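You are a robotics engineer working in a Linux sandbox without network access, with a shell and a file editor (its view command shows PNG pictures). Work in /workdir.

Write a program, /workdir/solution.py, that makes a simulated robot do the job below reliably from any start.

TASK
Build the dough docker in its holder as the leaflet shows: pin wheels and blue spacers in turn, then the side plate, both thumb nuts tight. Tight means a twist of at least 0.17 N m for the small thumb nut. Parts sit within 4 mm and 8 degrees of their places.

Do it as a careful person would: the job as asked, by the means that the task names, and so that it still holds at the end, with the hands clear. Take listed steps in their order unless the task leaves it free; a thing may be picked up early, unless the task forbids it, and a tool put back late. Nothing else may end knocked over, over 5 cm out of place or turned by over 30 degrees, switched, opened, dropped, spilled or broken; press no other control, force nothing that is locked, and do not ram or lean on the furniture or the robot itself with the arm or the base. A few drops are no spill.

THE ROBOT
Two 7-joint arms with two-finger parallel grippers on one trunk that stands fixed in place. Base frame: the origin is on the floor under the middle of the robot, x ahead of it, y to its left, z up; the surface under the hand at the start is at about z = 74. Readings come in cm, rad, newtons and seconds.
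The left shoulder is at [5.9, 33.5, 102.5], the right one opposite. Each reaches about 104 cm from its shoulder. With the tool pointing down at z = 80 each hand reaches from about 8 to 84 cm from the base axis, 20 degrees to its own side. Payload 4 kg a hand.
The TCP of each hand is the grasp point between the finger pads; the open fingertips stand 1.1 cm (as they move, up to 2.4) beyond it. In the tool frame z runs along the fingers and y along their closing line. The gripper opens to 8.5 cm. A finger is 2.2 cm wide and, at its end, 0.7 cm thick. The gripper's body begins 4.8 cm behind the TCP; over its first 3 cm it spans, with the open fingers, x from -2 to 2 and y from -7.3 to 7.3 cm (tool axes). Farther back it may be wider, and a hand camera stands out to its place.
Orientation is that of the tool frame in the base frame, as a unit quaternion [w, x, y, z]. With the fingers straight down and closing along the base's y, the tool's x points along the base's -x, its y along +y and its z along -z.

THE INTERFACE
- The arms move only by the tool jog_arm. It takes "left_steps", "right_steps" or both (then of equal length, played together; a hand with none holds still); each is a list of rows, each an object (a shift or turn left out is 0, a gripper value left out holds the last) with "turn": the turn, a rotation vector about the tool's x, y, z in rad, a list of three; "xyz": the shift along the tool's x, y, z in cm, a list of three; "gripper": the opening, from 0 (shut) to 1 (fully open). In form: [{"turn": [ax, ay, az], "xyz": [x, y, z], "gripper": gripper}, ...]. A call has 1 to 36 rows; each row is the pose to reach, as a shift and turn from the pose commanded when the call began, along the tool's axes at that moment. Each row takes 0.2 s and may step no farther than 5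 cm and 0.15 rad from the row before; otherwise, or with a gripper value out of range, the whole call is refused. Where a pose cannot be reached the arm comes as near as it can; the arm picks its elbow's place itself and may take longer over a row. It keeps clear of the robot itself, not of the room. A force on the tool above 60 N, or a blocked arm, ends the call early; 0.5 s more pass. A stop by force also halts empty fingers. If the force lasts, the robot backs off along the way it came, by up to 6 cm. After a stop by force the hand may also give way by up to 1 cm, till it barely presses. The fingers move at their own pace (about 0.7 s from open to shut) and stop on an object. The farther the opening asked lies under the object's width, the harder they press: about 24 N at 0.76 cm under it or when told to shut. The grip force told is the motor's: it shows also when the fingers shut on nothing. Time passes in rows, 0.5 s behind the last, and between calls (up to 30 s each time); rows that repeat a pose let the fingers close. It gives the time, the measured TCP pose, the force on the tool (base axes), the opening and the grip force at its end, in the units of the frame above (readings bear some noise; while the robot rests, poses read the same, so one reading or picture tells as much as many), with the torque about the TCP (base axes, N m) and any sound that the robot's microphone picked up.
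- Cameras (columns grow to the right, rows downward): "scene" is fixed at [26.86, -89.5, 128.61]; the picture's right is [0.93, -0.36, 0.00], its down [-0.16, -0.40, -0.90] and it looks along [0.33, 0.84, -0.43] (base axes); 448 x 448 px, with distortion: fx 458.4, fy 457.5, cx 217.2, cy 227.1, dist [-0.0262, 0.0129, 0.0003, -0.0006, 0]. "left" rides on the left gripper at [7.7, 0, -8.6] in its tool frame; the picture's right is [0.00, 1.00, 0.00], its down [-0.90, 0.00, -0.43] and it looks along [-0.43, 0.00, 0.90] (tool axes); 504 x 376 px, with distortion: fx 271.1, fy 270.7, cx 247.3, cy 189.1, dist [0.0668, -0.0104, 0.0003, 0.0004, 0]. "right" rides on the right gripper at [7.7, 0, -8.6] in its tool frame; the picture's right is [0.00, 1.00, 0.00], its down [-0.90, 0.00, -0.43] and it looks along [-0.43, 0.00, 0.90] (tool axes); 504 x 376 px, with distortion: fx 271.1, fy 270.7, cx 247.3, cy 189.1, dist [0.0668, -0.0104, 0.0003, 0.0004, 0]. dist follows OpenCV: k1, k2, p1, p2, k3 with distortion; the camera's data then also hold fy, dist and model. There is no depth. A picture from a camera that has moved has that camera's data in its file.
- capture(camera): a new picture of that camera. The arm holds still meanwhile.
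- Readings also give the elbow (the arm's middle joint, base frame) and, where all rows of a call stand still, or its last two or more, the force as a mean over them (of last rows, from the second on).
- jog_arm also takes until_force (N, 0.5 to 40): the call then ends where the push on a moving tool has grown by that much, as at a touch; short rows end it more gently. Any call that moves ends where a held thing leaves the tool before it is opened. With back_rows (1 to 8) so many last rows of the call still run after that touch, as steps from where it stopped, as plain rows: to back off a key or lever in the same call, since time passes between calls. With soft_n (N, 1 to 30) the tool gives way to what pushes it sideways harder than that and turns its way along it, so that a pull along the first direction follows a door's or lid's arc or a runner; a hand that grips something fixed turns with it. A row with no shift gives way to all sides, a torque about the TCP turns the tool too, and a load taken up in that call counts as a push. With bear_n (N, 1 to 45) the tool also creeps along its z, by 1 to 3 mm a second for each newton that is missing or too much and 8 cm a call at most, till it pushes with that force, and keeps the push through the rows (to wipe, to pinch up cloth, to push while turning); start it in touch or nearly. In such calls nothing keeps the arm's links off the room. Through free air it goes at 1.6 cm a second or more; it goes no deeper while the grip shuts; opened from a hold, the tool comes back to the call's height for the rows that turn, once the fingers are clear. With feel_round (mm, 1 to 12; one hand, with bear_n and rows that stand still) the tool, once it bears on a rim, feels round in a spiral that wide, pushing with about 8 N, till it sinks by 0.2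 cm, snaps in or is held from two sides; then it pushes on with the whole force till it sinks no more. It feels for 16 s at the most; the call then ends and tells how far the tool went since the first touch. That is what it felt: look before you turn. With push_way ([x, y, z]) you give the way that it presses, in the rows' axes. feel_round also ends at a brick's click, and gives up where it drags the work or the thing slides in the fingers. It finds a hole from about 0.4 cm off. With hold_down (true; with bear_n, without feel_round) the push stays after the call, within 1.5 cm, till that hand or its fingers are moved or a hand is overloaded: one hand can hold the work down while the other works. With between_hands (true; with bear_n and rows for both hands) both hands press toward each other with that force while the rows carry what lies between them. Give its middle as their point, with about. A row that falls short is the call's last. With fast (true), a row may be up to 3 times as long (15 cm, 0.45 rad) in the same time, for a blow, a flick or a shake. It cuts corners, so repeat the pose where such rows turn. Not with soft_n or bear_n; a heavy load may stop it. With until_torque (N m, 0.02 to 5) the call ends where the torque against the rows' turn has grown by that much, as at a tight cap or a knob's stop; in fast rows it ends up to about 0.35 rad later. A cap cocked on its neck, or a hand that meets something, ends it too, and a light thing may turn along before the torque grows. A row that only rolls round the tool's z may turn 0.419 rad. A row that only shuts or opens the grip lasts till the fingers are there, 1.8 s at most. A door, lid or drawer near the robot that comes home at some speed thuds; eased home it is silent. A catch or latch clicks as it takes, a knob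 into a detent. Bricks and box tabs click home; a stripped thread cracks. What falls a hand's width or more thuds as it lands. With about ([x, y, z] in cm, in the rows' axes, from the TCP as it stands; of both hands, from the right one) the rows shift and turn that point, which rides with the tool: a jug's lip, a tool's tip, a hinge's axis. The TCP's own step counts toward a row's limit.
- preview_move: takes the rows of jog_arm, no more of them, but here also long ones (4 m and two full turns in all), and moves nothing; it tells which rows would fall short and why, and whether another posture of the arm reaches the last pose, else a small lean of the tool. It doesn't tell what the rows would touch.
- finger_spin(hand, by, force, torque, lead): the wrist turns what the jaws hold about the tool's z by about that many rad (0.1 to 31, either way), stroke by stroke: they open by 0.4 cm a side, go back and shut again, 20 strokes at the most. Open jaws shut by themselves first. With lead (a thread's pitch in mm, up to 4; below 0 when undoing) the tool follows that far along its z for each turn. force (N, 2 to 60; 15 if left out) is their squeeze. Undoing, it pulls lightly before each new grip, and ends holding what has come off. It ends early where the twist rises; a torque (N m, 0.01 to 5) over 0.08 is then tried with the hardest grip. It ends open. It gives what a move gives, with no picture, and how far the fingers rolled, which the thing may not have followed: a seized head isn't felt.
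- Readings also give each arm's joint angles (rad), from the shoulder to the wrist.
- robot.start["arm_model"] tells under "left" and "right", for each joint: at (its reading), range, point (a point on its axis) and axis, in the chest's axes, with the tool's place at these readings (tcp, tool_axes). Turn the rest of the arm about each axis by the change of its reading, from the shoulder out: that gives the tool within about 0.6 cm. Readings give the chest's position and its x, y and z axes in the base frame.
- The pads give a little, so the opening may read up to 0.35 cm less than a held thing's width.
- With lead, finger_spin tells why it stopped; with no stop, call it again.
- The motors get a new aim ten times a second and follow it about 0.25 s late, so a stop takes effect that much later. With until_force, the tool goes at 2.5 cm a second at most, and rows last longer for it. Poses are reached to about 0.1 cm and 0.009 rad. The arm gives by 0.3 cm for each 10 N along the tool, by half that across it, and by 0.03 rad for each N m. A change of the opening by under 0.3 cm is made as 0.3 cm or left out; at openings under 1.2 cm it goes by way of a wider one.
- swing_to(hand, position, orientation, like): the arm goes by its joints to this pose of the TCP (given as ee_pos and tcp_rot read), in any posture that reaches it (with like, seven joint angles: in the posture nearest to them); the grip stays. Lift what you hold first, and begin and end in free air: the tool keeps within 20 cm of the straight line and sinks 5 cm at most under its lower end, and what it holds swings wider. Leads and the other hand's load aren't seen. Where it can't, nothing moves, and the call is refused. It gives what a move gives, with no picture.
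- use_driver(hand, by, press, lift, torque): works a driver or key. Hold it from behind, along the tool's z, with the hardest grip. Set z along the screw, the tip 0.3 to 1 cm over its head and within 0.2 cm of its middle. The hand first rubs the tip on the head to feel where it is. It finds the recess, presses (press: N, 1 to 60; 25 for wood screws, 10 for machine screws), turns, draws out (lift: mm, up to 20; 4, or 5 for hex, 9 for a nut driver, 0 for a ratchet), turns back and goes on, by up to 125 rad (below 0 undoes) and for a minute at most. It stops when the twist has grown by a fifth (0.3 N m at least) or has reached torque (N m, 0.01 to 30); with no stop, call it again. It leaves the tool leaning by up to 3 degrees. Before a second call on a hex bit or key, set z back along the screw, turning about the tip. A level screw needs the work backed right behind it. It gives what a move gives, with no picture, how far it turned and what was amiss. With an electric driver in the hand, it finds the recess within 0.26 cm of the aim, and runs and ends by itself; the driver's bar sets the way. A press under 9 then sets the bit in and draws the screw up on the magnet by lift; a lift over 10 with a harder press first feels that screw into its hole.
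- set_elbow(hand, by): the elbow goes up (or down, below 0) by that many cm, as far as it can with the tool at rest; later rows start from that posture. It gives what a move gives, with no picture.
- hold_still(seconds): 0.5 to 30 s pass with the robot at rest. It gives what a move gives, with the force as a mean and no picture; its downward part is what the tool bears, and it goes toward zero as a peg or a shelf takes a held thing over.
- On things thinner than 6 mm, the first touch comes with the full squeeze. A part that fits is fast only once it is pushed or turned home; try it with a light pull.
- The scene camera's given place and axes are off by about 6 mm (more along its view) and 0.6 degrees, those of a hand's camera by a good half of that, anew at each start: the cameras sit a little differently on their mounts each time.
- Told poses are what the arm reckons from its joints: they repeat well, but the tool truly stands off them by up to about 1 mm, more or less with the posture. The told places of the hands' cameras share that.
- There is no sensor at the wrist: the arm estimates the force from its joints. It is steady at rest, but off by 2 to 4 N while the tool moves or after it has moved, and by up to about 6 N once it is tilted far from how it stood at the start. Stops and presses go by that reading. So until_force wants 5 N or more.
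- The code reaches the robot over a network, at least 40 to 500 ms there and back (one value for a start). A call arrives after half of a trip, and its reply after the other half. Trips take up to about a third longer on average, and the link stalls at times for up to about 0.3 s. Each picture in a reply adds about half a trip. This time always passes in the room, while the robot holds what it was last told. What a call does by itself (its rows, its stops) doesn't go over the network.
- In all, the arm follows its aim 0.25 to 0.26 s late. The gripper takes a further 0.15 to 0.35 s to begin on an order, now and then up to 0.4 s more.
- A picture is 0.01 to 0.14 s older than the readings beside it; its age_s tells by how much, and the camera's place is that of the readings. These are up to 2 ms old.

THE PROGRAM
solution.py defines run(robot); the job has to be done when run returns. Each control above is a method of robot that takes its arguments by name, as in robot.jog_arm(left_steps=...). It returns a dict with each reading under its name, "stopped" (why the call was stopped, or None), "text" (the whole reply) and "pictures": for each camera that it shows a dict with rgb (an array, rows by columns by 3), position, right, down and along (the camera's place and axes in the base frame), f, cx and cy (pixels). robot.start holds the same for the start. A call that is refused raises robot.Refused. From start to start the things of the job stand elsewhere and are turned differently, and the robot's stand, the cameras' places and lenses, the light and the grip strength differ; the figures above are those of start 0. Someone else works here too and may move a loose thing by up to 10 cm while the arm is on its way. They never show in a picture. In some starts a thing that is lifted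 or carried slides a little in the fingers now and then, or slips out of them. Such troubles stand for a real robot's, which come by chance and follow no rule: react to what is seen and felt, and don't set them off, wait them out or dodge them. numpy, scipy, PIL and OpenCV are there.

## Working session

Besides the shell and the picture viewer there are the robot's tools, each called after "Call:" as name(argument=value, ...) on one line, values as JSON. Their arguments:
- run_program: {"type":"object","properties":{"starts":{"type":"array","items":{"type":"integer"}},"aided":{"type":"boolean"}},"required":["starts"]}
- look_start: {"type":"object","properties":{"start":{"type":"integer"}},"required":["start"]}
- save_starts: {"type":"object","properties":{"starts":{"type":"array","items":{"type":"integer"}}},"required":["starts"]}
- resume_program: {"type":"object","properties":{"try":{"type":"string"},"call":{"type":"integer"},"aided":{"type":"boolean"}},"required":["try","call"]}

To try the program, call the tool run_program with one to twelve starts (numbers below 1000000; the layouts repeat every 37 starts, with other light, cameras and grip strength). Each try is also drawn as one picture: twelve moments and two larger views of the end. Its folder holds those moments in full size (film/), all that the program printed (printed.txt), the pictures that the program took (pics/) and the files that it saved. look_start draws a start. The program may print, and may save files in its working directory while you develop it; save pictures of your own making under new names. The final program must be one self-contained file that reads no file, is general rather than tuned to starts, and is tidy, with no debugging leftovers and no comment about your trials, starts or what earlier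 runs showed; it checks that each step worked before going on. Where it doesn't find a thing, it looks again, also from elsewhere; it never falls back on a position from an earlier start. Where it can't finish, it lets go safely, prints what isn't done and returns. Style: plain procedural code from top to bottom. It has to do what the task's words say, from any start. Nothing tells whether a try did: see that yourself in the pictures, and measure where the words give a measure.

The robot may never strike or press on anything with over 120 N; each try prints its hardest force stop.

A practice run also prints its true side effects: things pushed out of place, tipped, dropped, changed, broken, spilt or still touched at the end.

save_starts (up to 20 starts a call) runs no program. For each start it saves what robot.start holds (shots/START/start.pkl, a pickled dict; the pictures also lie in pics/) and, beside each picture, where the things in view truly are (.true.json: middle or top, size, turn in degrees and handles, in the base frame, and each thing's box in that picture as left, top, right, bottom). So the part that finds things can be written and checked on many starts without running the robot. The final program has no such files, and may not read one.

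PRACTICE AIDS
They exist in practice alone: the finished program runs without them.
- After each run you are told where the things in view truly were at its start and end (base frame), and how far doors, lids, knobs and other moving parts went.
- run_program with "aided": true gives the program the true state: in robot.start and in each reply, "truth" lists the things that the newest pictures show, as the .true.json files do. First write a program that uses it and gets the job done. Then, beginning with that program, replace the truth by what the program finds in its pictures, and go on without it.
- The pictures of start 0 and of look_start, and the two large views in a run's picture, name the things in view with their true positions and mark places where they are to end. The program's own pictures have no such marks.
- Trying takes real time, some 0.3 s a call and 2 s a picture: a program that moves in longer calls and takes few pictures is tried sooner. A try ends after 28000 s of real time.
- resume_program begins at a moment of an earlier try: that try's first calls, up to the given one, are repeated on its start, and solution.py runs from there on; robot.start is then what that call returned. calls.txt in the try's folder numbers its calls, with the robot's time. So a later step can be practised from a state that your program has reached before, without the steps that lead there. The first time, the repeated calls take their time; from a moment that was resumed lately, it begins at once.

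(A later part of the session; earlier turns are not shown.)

```bash
cd /workdir; cat src/c_vision.py src/d_find.py
```

```text
# ---------------------------------------------------------------- seeing

def as_view(job, hand, picture):
    left, _, right = np.linalg.svd(np.array([picture['right'], picture['down'], picture['along']], float).T)
    camera = pose(picture['position'] - job.camera_offset[hand], left @ right)
    rgb = cv2.GaussianBlur(picture['rgb'].astype(np.float32), (0, 0), 0.7)
    return SimpleNamespace(hand=hand, camera=camera, tool=camera @ inverse(MOUNT), width=opening(job, hand), rgb=rgb,
                           slopes=[cv2.Sobel(rgb, -1, *way, scale=1 / 8) for way in ((1, 0), (0, 1))],
                           focus=np.array([picture['f'], picture['fy']]), middle=np.array([picture['cx'], picture['cy']]),
                           dist=picture['dist'], held=[])


def look(job, hand):
    return as_view(job, hand, job.robot.capture(camera=hand)['pictures'][hand])


def look_round(job, hand, target, distance, ways, load=None):
    """Pictures of a place from several sides. ways: the hand's turn and tilt for each."""
    views = []
    for turn, tilt in ways:
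        tool = viewpoint(job, hand, target, distance, turn, tilt)
        if tool is not None and travel(job, hand, tool, load):
            views.append(look(job, hand))
    return views


def eye(job, view):
    """The camera's pose, corrected by what is known of its seat on the hand."""
    return view.camera @ job.seat[view.hand]


def project(job, view, points):
    """Pixels of points. What lies behind the camera or far to its side lands well outside the picture."""
    camera = eye(job, view)
    local = (points - camera[:3, 3]) @ camera[:3, :3]
    flat = np.clip(local[..., :2] / np.maximum(local[..., 2:], 1e-3), -1.6, 1.6)
    x, y, square = flat[..., 0], flat[..., 1], (flat ** 2).sum(-1)
    k1, k2, p1, p2, k3 = view.dist
    bent = flat * (1 + square * (k1 + square * (k2 + square * k3)))[..., None]
    bent += np.stack([2 * p1 * x * y + p2 * (square + 2 * x * x), p1 * (square + 2 * y * y) + 2 * p2 * x * y], -1)
    return bent * view.focus + view.middle


def in_picture(view, pixels):
    return ((pixels > 2) & (pixels < np.array(view.rgb.shape[1::-1]) - 3)).all(-1)


def pick_out(image, pixels):
    return cv2.remap(image, pixels.astype(np.float32), None, cv2.INTER_LINEAR, borderMode=cv2.BORDER_REPLICATE)


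def crossing(planes, points, camera):
    """Whether the lines of sight to points pass through any of the bodies before them, and anywhere."""
    toward = unit(camera - points)
    depth = planes[..., 3] - 0.015 - np.einsum('kfi,si->skf', planes[..., :3], points, optimize=True)
    rate = np.einsum('kfi,si->skf', planes[..., :3], toward, optimize=True) + 1e-9
    enter, leave = np.where(rate < 0, depth / rate, -1e9).max(2), np.where(rate > 0, depth / rate, 1e9).min(2)
    ahead = (leave > np.maximum(enter, 0)) & (enter < np.linalg.norm(camera - points, axis=1)[:, None])
    return ahead.any(1), (leave > enter).any(1)


def behind_fingers(job, view, points):
    boxes = hand_boxes(view.width)[:5] + [[-0.1, -0.03, 0], [0.1, 0.1, 0.1]]
    boxes = np.vstack([boxes, np.sort(boxes * [1, -1, 1], axis=1)])
    back = inverse(view.tool)
    camera = apply(back, eye(job, view)[:3, 3])
    rays = (apply(back, points) - camera + 1e-9).astype(np.float32)
    hidden = np.zeros(len(points), bool)
    for low, high in (boxes - camera).astype(np.float32):
        a, b = low / rays, high / rays
        hidden |= np.maximum(np.minimum(a, b).max(1), 0) < np.minimum(np.maximum(a, b).min(1), 1)
    return hidden


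def in_sight(job, view, points, others):
    seen = in_picture(view, project(job, view, points))
    seen[seen] = ~behind_fingers(job, view, points[seen])
    for other in [*others, *view.held]:
        back = inverse(other.pose)
        seen[seen] = ~crossing(KINDS[other.kind].planes, apply(back, points[seen]), apply(back, eye(job, view)[:3, 3]))[0]
    return seen


def outline(job, view, thing, others):
    """The thing's edges that the view shows: points and lengths in its own axes, the way out, and if they are its contour."""
    model, camera = KINDS[thing.kind], eye(job, view)[:3, 3]
    own = apply(inverse(thing.pose), camera)
    points, along, first, second, sharp = np.split(model.edges, [3, 6, 9, 12], axis=1)
    facing = np.c_[((own - points) * first).sum(1) > 0, ((own - points) * second).sum(1) > 0].sum(1)
    shown = (facing == 1) | ((facing == 2) & (sharp[:, 0] > 0))
    points, along, first, second = points[shown], along[shown], first[shown], second[shown]
    out = unit(np.cross(along, own - points))
    out *= np.where((out * (first + second)).sum(1) < 0, -1, 1)[:, None]
    hidden, inner = crossing(model.planes, points + 0.03 * out, own)
    hidden |= ~in_sight(job, view, apply(thing.pose, points), others)
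    return points[~hidden], along[~hidden], out[~hidden], ~inner[~hidden]


def match(job, view, thing, edges, blur):
    """Seeks each of the edges in the picture, about blur pixels far.

    Gives the points, how their pixels move across the edge as they move, the gap to the edge found,
    how well it fits (0 to 1), and the lengths in pixels.
    """
    points, along, out, contour = edges
    points, axes, camera = apply(thing.pose, points), thing.pose[:3, :3], eye(job, view)[:3, 3]
    pixels = project(job, view, points)
    moves = (project(job, view, points[:, None] + 0.01 * np.eye(3)) - pixels[:, None]) / 0.01
    tangents = np.einsum('si,sij->sj', along @ axes.T, moves)
    normals = unit(tangents[:, ::-1] * [1, -1])
    normals *= np.where(np.einsum('si,sij,sj->s', out @ axes.T, moves, normals) < 0, -1, 1)[:, None]
    steps = np.arange(-np.ceil(4 * blur) - 1, np.ceil(4 * blur) + 2) / 2
    probes = pixels[:, None] + steps[:, None] * normals[:, None]
    du, dv = (pick_out(slope, probes) for slope in view.slopes)
    nu, nv = normals.T[:, :, None, None]
    across, lengthwise = du * nu + dv * nv, du * nv - dv * nu
    strength = np.linalg.norm(across, axis=2)
    upright = strength ** 2 / (strength ** 2 + 4 * (lengthwise ** 2).sum(2) + 1e-3)
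    tint = KINDS[thing.kind].tint
    if tint is not None:
        strength = np.where(contour[:, None], np.maximum(-1.5 * across @ tint, 0.15 * strength), strength)
    before, peak, after = strength[:, :-2], strength[:, 1:-1], strength[:, 2:]
    gaps = steps[1:-1] + 0.25 * (before - after) / np.minimum(before - 2 * peak + after, -1e-6)
    fits = (peak >= before) * (peak > after) * upright[:, 1:-1] * peak ** 2 / (peak ** 2 + 6.0 ** 2)
    fits = fits * np.exp(-0.5 * np.minimum(gaps / blur, 10) ** 2)
    best = np.arange(len(points)), fits.argmax(1)
    return (points, np.einsum('sij,sj->si', moves, normals), np.clip(gaps[best], -2 * blur, 2 * blur), fits[best],
            np.linalg.norm(tangents, axis=1))


def middle_of(thing):
    return apply(thing.pose, KINDS[thing.kind].middle)


def nudged(matrix, change, middle):
    return shifted(turned(matrix, change[3:], middle), change[:3])


def adjust(job, things, views, slack, blurs=(3, 2, 2, 1.3, 1.3, 0.9, 0.9), others=(), seat=None):
    """Moves the things till their edges lie on those in the views, and tells how well each then fits.

    slack: six columns of likely shifts and turns. seat: a hand whose camera's seat is adjusted along with them.
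    """
    size = 6 * len(things) + 6
    state, starts, old_seat = np.zeros(size), [thing.pose for thing in things], job.seat.get(seat)
    for number, blur in enumerate(blurs):
        matrix, pull, scores = np.eye(size), -state.copy(), np.zeros((len(things), 2))
        if number % 2 == 0:
            outlines = [(k, view, outline(job, view, thing, others)) for k, thing in enumerate(things) for view in views]
        for k, view, edges in outlines:
            if len(edges[0]) < 5:
                continue
            points, rates, gaps, fits, lengths = match(job, view, things[k], edges, blur)
            camera, rows = eye(job, view), np.zeros((len(points), size))
            rows[:, 6 * k:6 * k + 6] = np.c_[rates, np.cross(points - middle_of(things[k]), rates)] @ slack
            if view.hand == seat:
                rows[:, -6:] = -np.c_[rates @ camera[:3, :3], np.cross(points - camera[:3, 3], rates) @ camera[:3, :3]] * SEAT_SLACK
            weights = fits * np.minimum(lengths, 6) / (8 * blur ** 2)
            matrix += rows.T @ (rows * weights[:, None])
            pull += rows.T @ (gaps * weights)
            scores[k] += fits @ lengths, lengths.sum()
        state += np.linalg.solve(matrix, pull)
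        for k, thing in enumerate(things):
            thing.pose = starts[k]
            thing.pose = nudged(starts[k], slack @ state[6 * k:6 * k + 6], middle_of(thing))
        if seat:
            job.seat[seat] = old_seat @ nudged(np.eye(4), SEAT_SLACK * state[-6:], np.zeros(3))
    for thing, (found, length) in zip(things, scores):
        thing.score, thing.length = found / (length + 15), length


# ---------------------------------------------------------------- finding things

LEVEL = np.diag([0.6, 0.6, 0.02, 0, 0, 0.15])          # slack of a thing that lies level at a known height
SHIFTING = np.diag([0.8, 0.8, 0.6, 0, 0, 0])
LEANING = np.diag([0.3, 0.3, 0.3, 0.3, 0.3, 0.3])
CELL = 1 / 3
FIELD = grid(np.arange(28, 104, CELL), np.arange(-78, 62, CELL), [HOLDER]).reshape(-1, round(140 / CELL), 3)


def table_map(job, view, others):
    """The picture spread out over the table, as logarithms. What is out of sight gets the prevailing colour."""
    seen = in_sight(job, view, FIELD, others)
    colours = np.log(pick_out(view.rgb, project(job, view, FIELD)) + 12)
    colours[~seen] = np.median(colours[seen], axis=0)
    return colours, seen


def spots(job, kind, views, count, others=()):
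    """The likeliest places of things of a kind, each with the camera's place from which it looked best."""
    model = KINDS[kind]
    reach = int(np.linalg.norm(model.outside, axis=1).max() / CELL) + 2
    best, turns, sources = np.zeros((3,) + FIELD.shape[:2])
    for number, view in enumerate(views):
        colours, seen = table_map(job, view, others)
        steepness = np.sqrt(unit(eye(job, view)[:3, 3] - FIELD)[..., 2])
        if model.tint is None:
            signal = np.linalg.norm(np.concatenate(np.gradient(colours, axis=(0, 1)), -1), axis=-1)
            signal = signal / (signal + 0.1) * ndimage.binary_erosion(seen)
        else:
            signal = colours @ model.tint
        for turn in model.turns:
            kernel = np.zeros((2 * reach + 1, 2 * reach + 1), np.float32)
            for points, sign in ((model.inside, 1), (model.outside, -1)):
                cells = np.round(points @ rot(turn * UP).T / CELL).astype(int) + reach
                np.add.at(kernel, (cells[:, 0], cells[:, 1]), sign / len(points))
            likeness = cv2.filter2D(signal.astype(np.float32), -1, kernel) * steepness
            better = likeness > best
            best[better], turns[better], sources[better] = likeness[better], turn, number
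    peaks = np.argwhere((best == ndimage.maximum_filter(best, max(reach, 9))) & (best > 0))
    peaks = sorted(map(tuple, peaks), key=lambda cell: -best[cell])[:count]
    return [(pose(FIELD[cell], rot(turns[cell] * UP)), eye(job, views[int(sources[cell])])[:3, 3]) for cell in peaks]


def thing_at(kind, place):
    return SimpleNamespace(kind=kind, pose=place, score=0.0, length=0.0)


def the_best(things, least, count, apart):
    """The things that fit best, no two of them in one place."""
    kept = []
    for thing in sorted(things, key=lambda thing: -thing.score):
        if thing.score >= least and all(np.linalg.norm(middle_of(thing) - middle_of(other)) > apart for other in kept):
            kept.append(thing)
    return kept[:count]


def find_fixtures(job, kind, views, count):
    """Boards, the leaflet, or the holder. Which way round the holder stands shows by the frame's rods."""
    found = []
    for place, _ in spots(job, kind, views, count + 5):
        for rest in KINDS[kind].rests:
            found.append(thing_at(kind, shifted(place, -HOLDER * UP) @ rest))
            adjust(job, found[-1:], views, np.diag([3, 3, 0, 0, 0, 0.1]), (12, 12, 8, 8, 5, 5, 3, 3, 2, 2))
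            if kind == 'holder':
                rods = thing_at('rods', found[-1].pose)
                adjust(job, [rods], views, LEVEL / 4)
                found[-1].score = (found[-1].score + rods.score) / 2
    return the_best(found, 0.3, count, 10)


def screens(job):
    """The tall things, behind which no loose part is looked for."""
    return [thing_at('frame', job.frame)] + job.leaflets


def is_level(place):
    return abs(place[2, 2]) > 0.9999


def identify(job, kind, place, camera, views):
    """Tries a part in all ways that it can lie, on all supports, along the line of sight through a place."""
    spot, others, level, leaning = place[:3, 3], screens(job), [], []
    views = sorted((view for view in views if in_sight(job, view, spot[None], others)[0]),
                   key=lambda view: np.linalg.norm(view.camera[:3, 3] - spot))[:3]
    for rest in filter(is_level, KINDS[kind].rests):
        for support in (TABLE, BOARD, HOLDER):
            middle = camera + (spot - camera) * (support + rest[2, 3] - camera[2]) / (spot[2] - camera[2])
            level.append(thing_at(kind, pose(middle, place[:3, :3] @ rest[:3, :3])))
            adjust(job, level[-1:], views, LEVEL, (6, 4, 3, 2, 2, 2, 1.3, 1.3, 1), others)
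    part = max(level, key=lambda part: part.score)
    tipped = thing_at(kind, part.pose)
    adjust(job, [tipped], views, SHIFTING, (5, 5, 4, 4, 3, 3), others)
    for middle in (tipped.pose[:3, 3], spot):
        for axes in [part.pose[:3, :3]] + [rest[:3, :3] for rest in KINDS[kind].rests if not is_level(rest)]:
            leaning.append(thing_at(kind, pose(middle, axes)))
            adjust(job, leaning[-1:], views, SHIFTING, (4, 3, 3, 2), others)
            adjust(job, leaning[-1:], views, LEANING, (2, 2, 2, 1.3, 1.3, 1), others)
        tipped = max(leaning, key=lambda part: part.score)
        if part.score > 0.55:
            break
    adjust(job, [tipped], views, LEANING, (2, 2, 1.3, 1.3, 1.3, 1.3, 1, 1), others)
    return tipped if tipped.score > 1.25 * part.score else part


def find_parts(job, kind, views, count):
    """The parts of a kind that are likeliest, by their look from above and by the fit of their edges."""
    found = []
    for rank, (place, camera) in enumerate(spots(job, kind, views, count + 3, screens(job))):
        found.append(identify(job, kind, place, camera, views))
        found[-1].score *= 1.0 if rank < count else 0.75
    return the_best(found, 0.25, count, 1.5)
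```

```bash
cd /workdir; cat src/e_stock.py src/f_plan.py
```

```text
# ---------------------------------------------------------------- taking stock

COUNTS = {'wheel': 6, 'spacer': 6, 'plate': 1, 'nut': 2}
SURVEY = {'right': [(42, -48, 0.52), (60, -50, 0.52), (58, -18, 0.52), (42, -15, 0.52), (50, -20, 1.0)],
          'left': [(42, 32, 0.52), (58, 32, 0.52), (52, 5, 0.52), (50, 15, 1.0)]}
BOTH_SIDES = [(-1.2, 0.0), (1.2, 0.0)]


def survey(job):
    """Pictures of the whole table, each time from other places."""
    shift, views = 4 * compass(2.4 * job.surveys) * (job.surveys > 0), []
    job.surveys += 1
    for hand, places in SURVEY.items():
        for x, y, tilt in places:
            travel(job, hand, raised(hand, pose([x, y, 108] + shift, attitude(0, tilt * compass(0))), 108))
            views.append(look(job, hand))
        park(job, hand)
    return views


def place_fixtures(job, views):
    """Finds the holder, the boards and the leaflet. Tells whether the holder was there."""
    holders = find_fixtures(job, 'holder', views, 1)
    job.supports = holders + find_fixtures(job, 'board', views, 2)
    job.leaflets = find_fixtures(job, 'leaflet', views, 1) or job.leaflets
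    if holders:
        job.frame, job.rods = holders[0].pose, {}
    return bool(holders)


def calibrate(job, hand, kind, views):
    """Learns how the camera sits on the hand from the parts on their pegs, seen from several sides."""
    views = [view for view in views if view.hand == hand]
    parts = [thing_at(kind, shifted(place, KINDS[kind].height / 2 * UP))
             for place, _ in spots(job, kind, views, COUNTS[kind], screens(job))]
    middle = np.median([middle_of(part) for part in parts], axis=0)
    close = look_round(job, hand, middle, 18 + KINDS[kind].width, BOTH_SIDES)
    adjust(job, parts, views + close, 1.5 * LEVEL, (10, 8, 8, 6, 6, 4, 4, 3, 2, 2, 1.3, 1.3, 0.9, 0.9), screens(job), hand)
    park(job, hand)
    return close


def take_stock(job):
    """Looks over the table and finds all that is still loose. Tells whether the holder was found."""
    views = survey(job)
    if not place_fixtures(job, views):
        return False
    if not job.calibrated:
        close = calibrate(job, 'right', 'spacer', views) + calibrate(job, 'left', 'wheel', views)
        job.calibrated = True
        place_fixtures(job, views)
        views += close
    job.loose = []
    for kind, count in COUNTS.items():
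        count -= sum(part.kind == kind for part in job.built)
        if count:
            job.loose += find_parts(job, kind, views, count)
    return True


def measure_rods(job, hand):
    """Finds the frame's rods as this arm reckons them. Tells whether they were there."""
    rods = thing_at('rods', job.frame)
    views = look_round(job, hand, middle_of(rods) - 2 * UP, 18, [(-1.2, 0.0), (0.0, 1.0), (1.2, 0.0)])
    adjust(job, [rods], views, np.diag([0.3, 0.3, 0.1, 0, 0, 0.02]), (4, 3, 3, 2, 2, 1.3, 1.3, 0.9, 0.9), job.built)
    if rods.score > 0.15:
        job.rods[hand] = rods.pose
    return rods.score > 0.15


def examine(job, hand, part):
    """Looks closely at a part that may not be lying flat. Tells whether it is there."""
    views = look_round(job, hand, middle_of(part), 17, [(-1.0, 0.0), (0.0, 0.8), (1.0, 0.0)])
    if not views:
        return False
    found = identify(job, part.kind, pose(middle_of(part), rot(heading(part.pose[:3, 0]) * UP)), middle_of(part) + 20 * UP, views)
    part.pose, part.score = found.pose, found.score
    return part.score > 0.3


# ---------------------------------------------------------------- choosing a grip

TILTS = (-0.55, -0.3, 0.0, 0.2, 0.4, 0.5, 0.6, 0.7, 0.8, 0.9, 1.0)
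SPARE = 1.3                                 # how much wider than a part the fingers open
OVERTURN = pose([0, 0, 0], rot([0, np.pi, 0]))


def open_width(kind):
    return min(KINDS[kind].width + SPARE, FULL_WIDTH)


def hand_gap(tool, kind, things):
    """The least gap round the hand, shut on a part and open."""
    return min(clearance(tool, width, things) for width in (KINDS[kind].width, open_width(kind)))


def strain(hand, tool):
    """A small cost for a twisted wrist and a stretched arm."""
    twist = yaw_and_lean(hand, tool)[0] - bearing(hand, wrist(tool))
    return 0.08 * twist ** 2 + 0.05 * max(np.linalg.norm(wrist(tool) - SHOULDER[hand]) - 66, 0)


def pitched(yaw, tilt):
    """Tool axes with the fingers swung toward the camera's side, their closing line level."""
    return attitude(yaw, tilt * compass(yaw))


def grip_pose(job, part, axes):
    """The pose that has the part as far from the pads' edges as the ground allows, and how far that is."""
    model = KINDS[part.kind]
    tip, middle = fingertip(model.width), apply(part.pose, model.grip * UP)
    across = np.outer([-1, 1], [model.width / 2, open_width(part.kind) / 2 + 0.75]).ravel()
    pads = np.vstack([grid(np.linspace(-1.1, 1.1, 12), across, [0]), grid([-1.1, 1.1], across, -np.arange(0.2, 2, 0.2))]) @ axes.T
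    best = None
    for side in (0, -0.15, 0.15, -0.3, 0.3, -0.45, 0.45, -0.6, 0.6, -0.75, 0.75):
        start = middle - side * axes[:, 0]
        inward = (model.depth - 1.1 * abs(axes[2, 0]) - side * axes[2, 0]) / -axes[2, 2]
        for _ in range(2):
            points = start + inward * axes[:, 2] + pads
            inward += max((ground(job, points) + 0.2 - points[:, 2]).max(), 0) / axes[2, 2]
        hold = min(inward, 1.1 - abs(side))
        if best is None or hold > best[1] + 0.02:
            best = pose(start + (inward - tip) * axes[:, 2], axes), hold
    return best


def approaches(part):
    """Tool axes that have the part's rim, or the plate's ends, between the pads, each with a cost for being askew."""
    axis = part.pose[:3, 2]
    if part.kind == 'plate':
        yaws = heading(part.pose[:3, 1]) + np.array([-np.pi, np.pi]) / 2
    elif abs(axis[2]) > 0.97:
        yaws = heading(part.pose[:3, 0]) + (np.arange(12) + 0.5) * np.pi / 6
    else:
        return [(rot(roll * axis) @ pitched(heading(axis) + yaw + skew, tilt), abs(roll) + 4 * abs(skew))
                for yaw, tilt, roll, skew in grid([0, np.pi], TILTS, [0, -0.25, 0.25], [0, -0.25, 0.25])]
    return [(pitched(yaw, tilt), 0.0) for yaw, tilt in grid(yaws, TILTS)]


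def grips(job, hand, part):
    """All ways to take a part, each as its cost and the hand's pose."""
    things, found = obstacles(job, part), []
    things = things[np.linalg.norm(things[:, :3] - middle_of(part), axis=1) < 40]
    for axes, cost in approaches(part):
        if not reachable(hand, pose(middle_of(part), axes), REACH + 2):
            continue
        tool, hold = grip_pose(job, part, axes)
        if hold < 0.1 or not (reachable(hand, tool) and reachable(hand, shifted(tool, 5 * UP))):
            continue
        gap = min(hand_gap(shifted(tool, up * UP), part.kind, things) for up in (0, 2, 5))
        low = lowest(tool, open_width(part.kind))[2:].min() - ground(job, middle_of(part) + ring(9, 0)).max()
        if gap > 0.15 and low > 0.5:
            cost += 2 * sum(np.abs(tool - other).max() < 0.3 for other in job.tried)
            found.append((cost + strain(hand, tool) + max(1 - gap, 0) + max(1.5 - low, 0) + 40 * max(0.55 - hold, 0) ** 2, tool))
    return sorted(found, key=lambda grip: grip[0])


def load_of(part, tool):
    """The part's pose in the tool frame once the pads have squared it up. Only a nut has a wrong way up."""
    load = inverse(tool) @ part.pose
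    axis = load[:3, 2]
    load = turned(load, np.cross(axis, unit(axis * [1, 0, 1])), load[:3, 3])
    load[1, 3] = 0.0
    return load @ OVERTURN if part.kind != 'nut' and load[2, 2] > 0 else load


def mounting_pose(job, hand, target, turn, load):
    """The hand's pose when the held part is at its place on the frame, turned by an angle."""
    return job.rods.get(hand, job.frame) @ pose(target.place, rot(turn * UP)) @ inverse(load)


def mounting(job, hand, target, load):
    """The best way to put a held part on: its cost, the part's turn, and how far above its place it is let go."""
    things, best = obstacles(job), None
    things = things[(things[:, 2] > target.place[2] - 4) & (np.linalg.norm(things[:, :2] - job.frame[:2, 3], axis=1) < 30)]
    for turn in (0, np.pi) if target.kind == 'plate' else np.arange(24) * np.pi / 12:
        tool = mounting_pose(job, hand, target, turn, load)
        if tool[2, 2] > -0.3 or not reachable(hand, shifted(tool, (target.clear + 1) * UP)):
            continue
        release, tight = None, 0.0
        for up in np.r_[np.arange(target.clear + 1, target.entered + 0.1, -0.5), np.arange(target.entered, -0.01, -0.5)]:
            gap = hand_gap(shifted(tool, up * UP), target.kind, things)
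            if gap < (0.1 if up >= target.entered else 0.4) or not reachable(hand, shifted(tool, up * UP)):
                break
            release, tight = up, max(tight, 0.4 - gap)
        if release is not None and release <= target.entered:
            sight = unit(apply(tool @ MOUNT, [0, 0, 0]) - apply(tool @ load, [0, 0, 0]))
            cost = strain(hand, tool) + np.arccos(sight[2]) + 3 * tight + 0.04 * release + 0.3 * max(release - 7, 0)
            if best is None or cost < best[0]:
                best = cost, turn, release
    return best


def choose(job, target, part):
    """The hand and the grip that serve best for a part. Without a way onto the frame, one to lay it down anew."""
    options = []
    for hand in SHOULDER:
        seen = set()
        for cost, tool in grips(job, hand, part):
            load = load_of(part, tool)
            angle = round(np.arctan2(load[0, 2], -load[2, 2]), 1)
            if angle not in seen:
                seen.add(angle)
                way = mounting(job, hand, target, load)
                cost += way[0] if way else 3 + 1.5 * abs(angle)
                options.append((cost + 0.5 * (hand != target.hand), hand, tool))
    return min(options, key=lambda option: option[0], default=None)


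def laying_pose(job, hand, part, load):
    """A pose that puts the held part on a free patch of the table, as near to upright as the hand can."""
    things, options = obstacles(job), []
    for place in apply(job.frame, grid([-15, -12], np.arange(-10, 25, 3), [TABLE])):
        if ground(job, place + ring(4.5, 0)).max() > TABLE or room(place, things) < 5:
            continue
        for yaw, tilt in grid(np.arange(12) * np.pi / 6, TILTS):
            axes = pitched(yaw, tilt)
            bottom = apply(pose([0, 0, 0], axes) @ load, KINDS[part.kind].edges[:, :3])[:, 2].min()
            tool = pose(place - bottom * UP - [1, 1, 0] * (axes @ load[:3, 3]), axes)
            fall = max(TABLE + 0.15 - lowest(tool, KINDS[part.kind].width).min(), 0)
            tool = shifted(tool, fall * UP)
            if (reachable(hand, tool) and hand_gap(tool, part.kind, things) > 1
                    and lowest(tool, open_width(part.kind))[2:].min() > HOLDER + 0.3):
                top, away = (tool @ load)[:3, 2], place - SHOULDER['right']
                cost = 3 * np.arccos(np.clip(top[2], -1, 1)) + max(top @ compass(heading(away)), 0) + fall
                options.append((cost + strain(hand, tool) + 0.02 * abs(np.hypot(*away[:2]) - 48), tool))
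    return min(options, key=lambda option: option[0], default=(0, None))[1]


def stroke_range(job, nut):
    """The hand, its tilt, and the yaws between which it can turn a nut on its stud, from left to right."""
    things = obstacles(job, nut)
    for tilt in (0.0, 0.15, 0.25, 0.35, 0.45, 0.6):
        for hand in ('right', 'left'):
            yaws = bearing(hand, middle_of(nut)) + np.arange(-2.3, 2.31, 0.1)
            tools = [grip_pose(job, nut, pitched(yaw, tilt))[0] for yaw in yaws]
            free = [reachable(hand, tool) and hand_gap(tool, 'nut', things) > 0.1 for tool in tools]
            runs, count = ndimage.label(free)
            longest = max((yaws[runs == k + 1] for k in range(count)), key=len, default=[])
            if len(longest) > 18 and reachable(hand, shifted(grip_pose(job, nut, pitched(longest.mean(), tilt))[0], 3 * UP), REACH + 1):
                return hand, tilt, longest[-1], longest[0]
    return None
```

```bash
cd /workdir; cat src/g_work.py src/z_debug.py
```

```text
# ---------------------------------------------------------------- handling the parts

ORDER = ([(kind, 0.0, 77.25 + 1.98 * k + up) for k in range(6) for kind, up in (('wheel', 0.0), ('spacer', 1.0))]
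         + [('plate', POST / 2, 89.2), ('nut', 0.0, 90.8), ('nut', POST, 90.8)])
NUT_SEAT, PITCH, TIGHT = 90.25, 0.1, 0.17
OFFSETS = [(0, 0), (0, 0), (0.12, 0), (-0.12, 0), (0, 0.12), (0, -0.12), (0.24, 0), (-0.24, 0)]


def target_of(kind, y, z):
    """A place on the frame. clear, entered: how far above it a part is free of the studs, and safely on its rod."""
    half = KINDS[kind].height / 2
    return SimpleNamespace(kind=kind, place=np.array([0.0, y, z]), hand='left' if kind == 'wheel' else 'right',
                           clear=STUD_END + half - z, entered=max(ROD_END - 0.55 + half - z, 0) * (kind != 'nut'))


def holding(job, hand, kind):
    return abs(opening(job, hand) - KINDS[kind].width) < 0.35


def pick(job, hand, part, tool):
    """Takes a part and lifts it. Gives its pose in the tool frame, or None."""
    model, expected = KINDS[part.kind], part.pose
    if not travel(job, hand, shifted(tool, 5 * UP), width=open_width(part.kind)):
        return None
    adjust(job, [part], [look(job, hand)], LEVEL / 3, (5, 4, 3, 2, 2, 1.3, 1.3, 0.9, 0.9), screens(job))
    if part.score < 0.3:
        return None
    tool = part.pose @ inverse(expected) @ tool
    job.tried.append(tool)
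    move(job, hand, shifted(tool, 2.2 * UP))
    if lower(job, hand, tool, 0.45) < 0.25:
        set_fingers(job, hand, model.width - 1.4)
    if not holding(job, hand, part.kind):
        set_fingers(job, hand, open_width(part.kind))
        rise(job, hand, 5)
        return None
    view = look(job, hand)
    part.pose = view.tool @ load_of(part, view.tool)
    adjust(job, [part], [view], np.diag([0.15, 0.15, 0.01, 0, 0, 0.03]))
    job.loose = [other for other in job.loose if other is not part]
    rise(job, hand, 1.5, 0.4)
    rise(job, hand, 3.5)
    return inverse(view.tool) @ part.pose


def check_load(job, kind, load, view):
    """Where the part now sits in the fingers, which it may have slid between."""
    view = SimpleNamespace(**{**vars(view), 'camera': MOUNT, 'tool': np.eye(4)})
    across = np.cross(unit(load[:3, 3] - MOUNT[:3, 3]), [0, 1, 0])
    steady, slid = thing_at(kind, load), thing_at(kind, load)
    slack = np.diag([0, 0.05, 0, 0, 0, 0.0])
    slack[:3, 0] = 0.1 * across
    adjust(job, [steady], [view], slack, (2, 2, 1.3, 1.3, 0.9, 0.9))
    adjust(job, [slid], [view], np.diag([0.4, 0.05, 0.4, 0.01, 0.15, 0.01]), (10, 8, 6, 5, 4, 3, 2, 2, 1.3, 1.3, 0.9, 0.9))
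    return slid.pose if slid.score > 1.15 * steady.score else steady.pose


def aside(hand, tool):
    """A pose next to one over the frame, from which the camera sees the rods past the fingers."""
    return raised(hand, shifted(tool, -6 * compass(heading(tool[:3, 0]))), tool[2, 3] + 1)


def line_up(job, hand, target, turn, load):
    """Brings the held part over its rod and measures both. Gives the part's pose in the tool frame, or None."""
    hover = shifted(mounting_pose(job, hand, target, turn, load), (target.clear + 1.2) * UP)
    views = []
    for tool in (aside(hand, hover), hover):
        if not (move(job, hand, tool) if views else travel(job, hand, tool, load)) or not holding(job, hand, target.kind):
            return None
        views.append(look(job, hand))
        load = check_load(job, target.kind, load, views[-1])
        views[-1].held = [thing_at(target.kind, views[-1].tool @ load)]
    rods = thing_at('rods', job.rods[hand])
    adjust(job, [rods], views, np.diag([0.07, 0.07, 0.01, 0, 0, 0.005]), others=job.built)
    job.rods[hand] = rods.pose
    return load


def mount(job, hand, part, target, load):
    """Puts the held part on its rod and lets go. Gives the pose that it is left in the fingers in, if it is."""
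    for x, y in OFFSETS:
        way = mounting(job, hand, target, load)
        if way is None:
            break
        _, turn, release = way
        seen = line_up(job, hand, target, turn, load)
        if seen is None:
            break
        load, tipped = seen, np.abs(seen[:3, 2] - load[:3, 2]).max() > 0.1
        if tipped:
            continue
        home = mounting_pose(job, hand, target, turn, load)
        home = shifted(home, rot(heading(home[:3, 0]) * UP) @ [x, y, 0])
        move(job, hand, shifted(home, (target.clear + 0.5) * UP))
        short = lower(job, hand, shifted(home, (target.entered - 0.05) * UP), 0.2)
        if not holding(job, hand, target.kind):
            break
        if short < 0.38:
            if release < target.entered - 0.4:
                lower(job, hand, shifted(home, max(release, 0.3) * UP), 0.5)
            set_fingers(job, hand, open_width(target.kind))
            move(job, hand, shifted(home, (target.clear + 1.5) * UP), 2.0)
            part.pose = job.rods[hand] @ pose(target.place, rot(turn * UP))
            return True, load
        move(job, hand, shifted(home, (target.clear + 1.5) * UP), 1.0)
    return False, load


def in_place(job, hand, part):
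    """Looks whether a part that was let go on the frame sits where it should."""
    move(job, hand, aside(hand, job.aim[hand]))
    view = look(job, hand)
    tried = [thing_at(part.kind, part.pose @ pose([0, 0, 0], rest[:3, :3]))
             for rest in KINDS[part.kind].rests[:3 if part.kind == 'wheel' else 1]]
    for thing in tried:
        adjust(job, [thing], [view], np.diag([0.05, 0.05, 0.05, 0, 0, 0.1]), others=[thing_at('rods', job.rods[hand])])
    best = max(tried, key=lambda thing: thing.score)
    part.pose = best.pose
    return best.score > 0.2


def lay_down(job, hand, part, load):
    """Puts a held part on the table, to be taken anew."""
    tool = laying_pose(job, hand, part, load)
    if tool is not None and travel(job, hand, shifted(tool, 4 * UP), load):
        lower(job, hand, tool, 0.4)
        set_fingers(job, hand, open_width(part.kind))
        rise(job, hand, 6)


def add_part(job, target):
    """Fetches a part and puts it on the frame. After a mishap it takes stock and begins again."""
    for attempt in range(7):
        if attempt and not take_stock(job):
            continue
        parts = sorted((part for part in job.loose if part.kind == target.kind),
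                       key=lambda part: np.linalg.norm(middle_of(part) - SHOULDER[target.hand]))
        for part in parts:
            if (part.kind == 'nut' or not is_level(part.pose)) and not examine(job, target.hand, part):
                continue
            choice = choose(job, target, part)
            if choice:
                break
        else:
            continue
        _, hand, tool = choice
        if hand != target.hand:
            park(job, target.hand)
        if hand in job.rods or measure_rods(job, hand):
            load = pick(job, hand, part, tool)
            if load is not None:
                mounted, load = mount(job, hand, part, target, load)
                if mounted and in_place(job, hand, part):
                    job.built.append(part)
                    park(job, hand)
                    return True
                if holding(job, hand, target.kind):
                    lay_down(job, hand, part, load)
        park(job, hand)
    return False


def tighten(job, nut):
    """Runs a nut down its stud and turns it tight. Gives the twist that it was felt to bear."""
    nut.pose = pose([*nut.pose[:2, 3], nut.pose[2, 3] - ORDER[-1][2] + NUT_SEAT])
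    way = stroke_range(job, nut)
    if way is None:
        return 0.0
    hand, tilt, first, last = way

    def roll(start, end, sink=0.0):
        count = int(np.ceil(abs(end - start) / (0.13 if tilt else 0.4)))
        poses = [shifted(grip_pose(job, nut, pitched(start + (end - start) * s, tilt))[0], -sink * s * UP) for s in np.arange(count + 1) / count]
        return follow(job, hand, line(hand, job.aim[hand], poses[0])[:-1] + poses)

    yaw = (first + last) / 2
    tool = grip_pose(job, nut, pitched(yaw, tilt))[0]
    travel(job, hand, shifted(tool, 3 * UP), width=open_width('nut'))
    lower(job, hand, tool, 0.4)
    run_down, turned_by, twists = 2 * np.pi * (ORDER[-1][2] - NUT_SEAT) / PITCH, 0.0, [0.0, 0.0]
    while turned_by < run_down + 14 and sorted(twists)[-2] < 1.2 * TIGHT:
        stroke = min(max(run_down - turned_by, 0.3), first - last)
        if yaw - stroke < last - 1e-6:
            roll(yaw, first)
            yaw = first
        set_fingers(job, hand, 0.0)
        if not holding(job, hand, 'nut'):
            break
        roll(yaw, yaw - stroke, 0.03 + stroke * PITCH / (2 * np.pi))
        moment = job.reply[hand + '_moment'][2]
        set_fingers(job, hand, KINDS['nut'].width + 0.9)
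        twists.append(moment - job.reply[hand + '_moment'][2])
        yaw, turned_by = yaw - stroke, turned_by + stroke
    set_fingers(job, hand, open_width('nut'))
    roll(yaw, (first + last) / 2 + 1e-3)
    rise(job, hand, 3)
    park(job, hand)
    return sorted(twists)[-2]


def build(job):
    """Takes the leaflet's steps in turn. Gives what is left undone."""
    for hand in SHOULDER:
        untwist(job, hand)
    if not any(take_stock(job) for _ in range(3)):
        return 'the holder was not found, nothing is built'
    for number, (kind, y, z) in enumerate(ORDER):
        if not add_part(job, target_of(kind, y, z)):
            return f'part {number + 1} of {len(ORDER)} ({kind}) and those after it are not on'
        if kind == 'nut' and tighten(job, job.built[-1]) < TIGHT:
            return f'part {number + 1} of {len(ORDER)} (nut) is not tight'
    return None


def run(robot):
    job = SimpleNamespace(robot=robot, reply=robot.start, aim={}, seat={}, camera_offset={}, calibrated=False, surveys=0,
                          frame=None, rods={}, supports=[], leaflets=[], loose=[], built=[], tried=[])
    for hand in SHOULDER:
        job.aim[hand], job.seat[hand] = measured(job, hand), np.eye(4)
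        job.camera_offset[hand] = robot.start['pictures'][hand]['position'] - (job.aim[hand] @ MOUNT)[:3, 3]
    undone = build(job)
    print('Not done: ' + undone if undone else 'The dough docker is built, with both nuts tight.')


# ======== development only
import time as _time, pickle as _pickle, traceback as _tb, functools as _ft
np.set_printoptions(precision=2, suppress=True, linewidth=250)
_L = SimpleNamespace(f=None, t0=0, depth=0, n=0, job=None, views=[], calls=0, truth=None, quiet=0, events=[])
def _log(*a):
    t = _L.job.reply['time'] if _L.job else 0
    print('%6.1f %5d c%-4d' % (t, _time.time() - _L.t0, _L.calls), '  ' * _L.depth, *a, file=_L.f, flush=True)
def _short(v):
    if isinstance(v, np.ndarray) and v.shape == (4, 4): return 'P%s z%s' % (v[:3, 3].round(2), v[:3, 2].round(2))
    if isinstance(v, SimpleNamespace):
        if hasattr(v, 'robot'): return ''
        if hasattr(v, 'score'): return '%s(%s s%.2f)' % (v.kind, _short(v.pose), v.score)
        if hasattr(v, 'rgb'): return 'view%s' % getattr(v, 'n', '')
        if hasattr(v, 'clear'): return 'target(%s %s)' % (v.kind, v.place)
    if isinstance(v, (list, tuple)): return '[' + ', '.join(map(_short, v)) + ']'
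    if isinstance(v, (float, np.floating)): return '%.2f' % v
    return str(v)
class _Robot:
    def __init__(s, r): s.r = r; s.start = r.start; s.Refused = r.Refused
    def __getattr__(s, name):
        def call(**k):
            rep = getattr(s.r, name)(**k); _L.calls += 1
            if rep.get('truth'): _L.truth = rep['truth']
            odd = [l for l in rep['text'].split('\n') if not l.startswith(('left', 'right', 'chest', 'time', 'truth', 'It is', 'picture'))]
            if name != 'capture' and odd: _log('!!', name, odd)
            return rep
        return call
def _wrap(name, quiet=False, before=True):
    f = globals()[name]
    @_ft.wraps(f)
    def g(*a, **k):
        if _L.quiet: return f(*a, **k)
        if before: _log('>', name, ' '.join(_short(x) for x in a))
        _L.depth += 1; _L.quiet += quiet
        try: r = f(*a, **k)
        finally: _L.depth -= 1; _L.quiet -= quiet
        _log('<', name, _short(r))
        _L.events.append((name, r))
        return r
    globals()[name] = g
for _n in 'take_stock measure_rods pick mount line_up in_place lay_down add_part tighten calibrate examine lower'.split(): _wrap(_n)
for _n in 'find_fixtures find_parts identify choose mounting stroke_range laying_pose'.split(): _wrap(_n, True, False)
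_follow, _look, _adjust, _fingers, _run, _build = follow, look, adjust, set_fingers, run, build
def follow(job, hand, poses, width=None, **o):
    poses = list(poses); r = _follow(job, hand, poses, width, **o); m = measured(job, hand); R = job.reply
    _log('go', hand[0], len(poses), m[:3, 3], 'e', ((m - poses[-1])[:3, 3] * 10).round(1), 'a%.0f' % (1000 * np.linalg.norm(Rotation.from_matrix(m[:3, :3].T @ poses[-1][:3, :3]).as_rotvec())),
         'F', R[hand + '_contact_force'], 'Mz', R[hand + '_moment'][2], 'w', R[hand + '_width'], np.array(R[hand + '_joint angles']).round(1), '' if r else 'NOT ARRIVED')
    return r
def set_fingers(job, hand, width):
    m = job.reply[hand + '_moment'][2]; r = _fingers(job, hand, width); R = job.reply
    _log('fingers %.2f -> %.2f' % (width, r), R[hand + '_finger_force'], 'F', R[hand + '_contact_force'], 'twist %.2f' % (m - R[hand + '_moment'][2]))
    return r
def look(job, hand):
    v = _look(job, hand); _L.n += 1; v.n = _L.n
    _L.views.append({k: x for k, x in vars(v).items() if k not in ('rgb', 'slopes')} | {'seat': dict(job.seat), 'truth': _L.truth, 'fits': []})
    _log('look', v.n)
    return v
def adjust(job, things, views, slack, *a, **k):
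    old = [t.pose for t in things]; _adjust(job, things, views, slack, *a, **k)
    if _L.quiet: return
    for t, o in zip(things, old):
        note = ''
        for v in views: _L.views[v.n - 1]['fits'].append((t.kind, t.pose, o, t.score, v.tool, list(v.held)))
        p = t.pose if not views or np.abs(views[-1].tool - np.eye(4)).max() > 0 else _L.views[views[-1].n - 1]['tool'] @ t.pose
        if _L.truth:
            T = [(np.array(x['centre']) - ([0, 8.3, x['centre'][2]] if t.kind == 'rods' else 0), x['tilt']) for x in _L.truth if {'rods': 'frame'}.get(t.kind, t.kind) in x['name']]
            if T: c, tl = min(T, key=lambda c: np.linalg.norm(c[0] - p[:3, 3])); note = 'vs truth %s tilt %s/%.0f' % (p[:3, 3] - c, tl, np.degrees(np.arccos(min(abs(p[2, 2]), 1))))
        _log('fit', t.kind, 's%.2f L%d' % (t.score, t.length), t.pose[:3, 3], 'moved', (t.pose - o)[:3, 3], np.degrees(Rotation.from_matrix(t.pose[:3, :3] @ o[:3, :3].T).as_rotvec()).round(0), note)
def build(job):
    _L.job = job
    return _build(job)
def run(robot):
    _L.f = open('log.txt', 'w'); _L.t0 = _time.time()
    try: _run(_Robot(robot))
    except Exception: _log(_tb.format_exc()); print(_tb.format_exc()[-500:])
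    _pickle.dump(_L.views, open('views.pkl', 'wb'))
    j = _L.job; _pickle.dump(SimpleNamespace(**{k: v for k, v in vars(j).items() if k not in ('robot', 'reply')}), open('job.pkl', 'wb'))
    print('built', len(j.built), 'surveys', j.surveys, 'line_ups', sum(n == 'line_up' for n, r in _L.events), 'twists', [round(r, 2) for n, r in _L.events if n == 'tighten'], 'sim', j.reply['time'], 'real', round(_time.time() - _L.t0))
```

```bash
cd /workdir; sed -n '671,900p' runs/012_start4/log.txt | grep -v ' go ' | cut -c1-260 | head -120
```

```text
 605.2   859 c319   > add_part  target(nut [ 0.   0.  90.8])
 605.2   859 c319     > examine  right nut(P[ 81.68 -48.68  74.75] z[0. 0. 1.] s0.71)
 608.9   864 c321       look 85
 611.9   867 c323       look 86
 614.9   871 c325       look 87
 614.9   872 c325       < identify nut(P[ 81.63 -48.65  74.75] z[0. 0. 1.] s0.78)
 614.9   872 c325     < examine True
 614.9   872 c325     < choose [0.08, right, P[ 80.96 -48.47  76.84] z[ 0.54 -0.15 -0.83]]
 614.9   872 c325     > pick  right nut(P[ 81.63 -48.65  74.75] z[0. 0. 1.] s0.78) P[ 80.96 -48.47  76.84] z[ 0.54 -0.15 -0.83]
 619.7   877 c327       look 88
 619.7   877 c327       fit nut s0.72 L147 [ 81.61 -48.65  74.75] moved [-0.02  0.01  0.  ] [ 0.  0. -0.] vs truth [0.01 0.05 0.05] tilt 0/0
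 621.0   878 c328       > lower  right P[ 80.94 -48.46  76.84] z[ 0.54 -0.15 -0.83] 0.45
 622.9   880 c329       < lower -0.05
 624.2   881 c330       fingers 1.00 -> 2.43 43.0 F [1.9, -3.0, 2.3] twist -0.07
 624.2   882 c331       look 89
 624.2   882 c331       fit nut s0.70 L190 [ 81.6  -48.66  74.75] moved [-0.01 -0.01 -0.  ] [-0.  0. -0.] vs truth [-0.1   0.04 -0.05] tilt 0/0
 627.5   886 c333     < pick P[-0.62  0.01  2.15] z[ 0.57 -0.   -0.82]
 627.5   886 c333     > mount  right nut(P[ 81.6  -48.66  74.75] z[0. 0. 1.] s0.70) target(nut [ 0.   0.  90.8]) P[-0.62  0.01  2.15] z[ 0.57 -0.   -0.82]
 627.5   886 c333       < mounting [0.06, 0.52, 0.00]
 627.5   886 c333       > line_up  right target(nut [ 0.   0.  90.8]) 0.52 P[-0.62  0.01  2.15] z[ 0.57 -0.   -0.82]
 627.5   888 c334         !! jog_arm ['stopped in row 5 (right hand): the held thing left the tool; the commanded pose is now the measured one']
 629.0   888 c334       < line_up None
 629.0   888 c334     < mount [False, P[-0.62  0.01  2.15] z[ 0.57 -0.   -0.82]]
 633.4   892 c336     > take_stock 
 635.1   895 c338       look 90
 637.5   898 c340       look 91
 640.5   901 c342       look 92
 642.7   905 c344       look 93
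 645.0   907 c346       look 94
 654.0   917 c350       look 95
 656.0   920 c352       look 96
 658.5   923 c354       look 97
 660.8   926 c356       look 98
 668.2   935 c358       < find_fixtures [holder(P[74.52 -9.02  0.  ] z[0. 0. 1.] s0.56)]
 668.2   938 c358       < find_fixtures [board(P[ 68.25 -32.07   0.  ] z[0. 0. 1.] s0.83), board(P[71.1  28.34  0.  ] z[0. 0. 1.] s0.77)]
 668.2   941 c358       < find_fixtures [leaflet(P[90.38 -7.65  0.  ] z[0. 0. 1.] s0.82)]
 668.2   950 c358       < find_parts [nut(P[ 92.46 -42.74  74.75] z[0. 0. 1.] s0.63), nut(P[ 86.86 -31.93  74.75] z[ 0.  0. -1.] s0.53)]
 668.2   950 c358     < take_stock True
 668.2   950 c358     > examine  right nut(P[ 86.86 -31.93  74.75] z[ 0.  0. -1.] s0.53)
 690.9   967 c360       look 99
 693.9   970 c362       look 100
 696.9   973 c364       look 101
 696.9   975 c364       < identify nut(P[ 86.79 -31.94  74.75] z[-0.  0. -1.] s0.64)
 696.9   975 c364     < examine True
 696.9   975 c364     < choose [13.53, right, P[ 86.61 -31.99  76.85] z[ 0.38  0.1  -0.92]]
 696.9   975 c364     > measure_rods  right
 704.1   982 c366       look 102
 707.8   986 c368       look 103
 712.8   991 c370       look 104
 712.8   991 c370       fit rods s0.42 L505 [74.44 -8.97 -0.05] moved [-0.08  0.05 -0.05] [0. 0. 0.] vs truth [-0.06  0.13 -0.05] tilt 0/0
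 712.8   991 c370     < measure_rods True
 712.8   991 c370     > pick  right nut(P[ 86.79 -31.94  74.75] z[-0.  0. -1.] s0.64) P[ 86.61 -31.99  76.85] z[ 0.38  0.1  -0.92]
 717.1   996 c372       look 105
 717.1   996 c372       fit nut s0.65 L289 [ 86.78 -31.97  74.75] moved [-0.02 -0.03 -0.  ] [-0.  0. -0.] vs truth [-0.02  0.03  0.05] tilt 180/0
 718.7   997 c373       > lower  right P[ 86.59 -32.01  76.85] z[ 0.38  0.1  -0.92] 0.45
 720.6   999 c374       < lower -0.00
 722.0  1000 c375       fingers 1.00 -> 2.50 42.9 F [1.5, -0.5, 2.3] twist 0.00
 722.0  1001 c376       look 106
 722.0  1001 c376       fit nut s0.42 L400 [ 86.77 -31.96  74.75] moved [ 0.   -0.01 -0.  ] [ 0. -0. -0.] vs truth [-0.03  0.04 -0.05] tilt 180/0
 725.3  1004 c378     < pick P[-0.6   0.01  2.03] z[-0.39  0.    0.92]
 725.3  1004 c378     > mount  right nut(P[ 86.77 -31.96  74.75] z[ 0. -0. -1.] s0.42) target(nut [ 0.   0.  90.8]) P[-0.6   0.01  2.03] z[-0.39  0.    0.92]
 725.3  1004 c378       < mounting None
 725.3  1004 c378     < mount [False, P[-0.6   0.01  2.03] z[-0.39  0.    0.92]]
 725.3  1004 c378     > lay_down  right nut(P[ 86.77 -31.96  74.75] z[ 0. -0. -1.] s0.42) P[-0.6   0.01  2.03] z[-0.39  0.    0.92]
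 725.3  1005 c378       < laying_pose P[ 60.31 -11.39  76.82] z[-0.26  0.45 -0.85]
 731.1  1011 c379       > lower  right P[ 60.31 -11.39  76.82] z[-0.26  0.45 -0.85] 0.40
 734.0  1015 c380       < lower 0.05
 735.3  1016 c381       fingers 3.70 -> 3.78 0.1 F [2.9, -1.6, 1.1] twist 0.08
 736.6  1018 c382     < lay_down None
 743.0  1023 c384     > take_stock 
 744.9  1026 c386       look 107
 747.3  1029 c388       look 108
 750.4  1033 c390       look 109
 752.6  1035 c392       look 110
 755.4  1039 c394       look 111
 764.8  1046 c398       look 112
 767.0  1049 c400       look 113
 769.5  1052 c402       look 114
 771.7  1055 c404       look 115
 779.2  1066 c406       < find_fixtures [holder(P[74.53 -9.04  0.  ] z[0. 0. 1.] s0.55)]
 779.2  1069 c406       < find_fixtures [board(P[ 68.24 -32.09   0.  ] z[0. 0. 1.] s0.82), board(P[71.12 28.33  0.  ] z[0. 0. 1.] s0.74)]
 779.2  1072 c406       < find_fixtures [leaflet(P[90.4  -7.67  0.  ] z[0. 0. 1.] s0.79)]
 779.2  1081 c406       < find_parts [nut(P[59.16 -9.03 74.75] z[0. 0. 1.] s0.72), nut(P[ 92.48 -42.75  74.75] z[0. 0. 1.] s0.69)]
 779.2  1081 c406     < take_stock True
 779.2  1081 c406     > examine  right nut(P[59.16 -9.03 74.75] z[0. 0. 1.] s0.72)
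 801.3  1098 c408       look 116
 804.2  1102 c410       look 117
 807.1  1106 c412       look 118
 807.1  1107 c412       < identify nut(P[59.16 -9.02 74.75] z[ 0. -0. -1.] s0.62)
 807.1  1107 c412     < examine True
 807.1  1108 c412     < choose [10.63, right, P[59.16 -9.02 76.62] z[ 0.  0. -1.]]
 807.1  1108 c412     > measure_rods  right
 814.9  1114 c414       look 119
 818.8  1119 c416       look 120
 824.0  1125 c418       look 121
 824.0  1125 c418       fit rods s0.41 L501 [74.45 -8.94 -0.09] moved [-0.08  0.1  -0.09] [ 0.  0. -1.] vs truth [-0.05  0.16 -0.09] tilt 0/0
 824.0  1125 c418     < measure_rods True
 824.0  1125 c418     > pick  right nut(P[59.16 -9.02 74.75] z[ 0. -0. -1.] s0.62) P[59.16 -9.02 76.62] z[ 0.  0. -1.]
 829.0  1130 c420       look 122
 829.0  1130 c420       fit nut s0.45 L306 [59.12 -9.02 74.75] moved [-0.04 -0.01 -0.  ] [ 0.  0. -0.] vs truth [-0.08 -0.02  0.05] tilt 180/0
 830.4  1131 c421       > lower  right P[59.12 -9.02 76.62] z[ 0.  0. -1.] 0.45
 832.3  1133 c422       < lower -0.04
 833.5  1134 c423       fingers 1.00 -> 2.50 43.0 F [1.5, -2.5, 2.8] twist 0.02
 833.5  1135 c424       look 123
 833.5  1135 c424       fit nut s0.44 L396 [59.1  -9.07 74.75] moved [-0.03 -0.02 -0.  ] [-0. -0. -0.] vs truth [-0.1   0.03 -0.05] tilt 180/0
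 836.8  1140 c426     < pick P[0.   0.02 1.84] z[0. 0. 1.]
 836.8  1140 c426     > mount  right nut(P[59.1  -9.07 74.75] z[ 0. -0. -1.] s0.44) target(nut [ 0.   0.  90.8]) P[0.   0.02 1.84] z[0. 0. 1.]
 836.8  1140 c426       < mounting None
 836.8  1140 c426     < mount [False, P[0.   0.02 1.84] z[0. 0. 1.]]
 836.8  1140 c426     > lay_down  right nut(P[59.1  -9.07 74.75] z[ 0. -0. -1.] s0.44) P[0.   0.02 1.84] z[0. 0. 1.]
 836.8  1141 c426       < laying_pose P[58.82 -5.82 76.53] z[ 0.39 -0.68 -0.62]
 840.7  1146 c427     < lay_down None
 844.0  1152 c428   Traceback (most recent call last):
  File "solution.py", line 1254, in run
    try: _run(_Robot(robot))
         ~~~~^^^^^^^^^^^^^^^
  File "solution.py", line 1177, in run
    undone = build(job)
  File "solution.py", line 1251, in build
    return _build(job)
```

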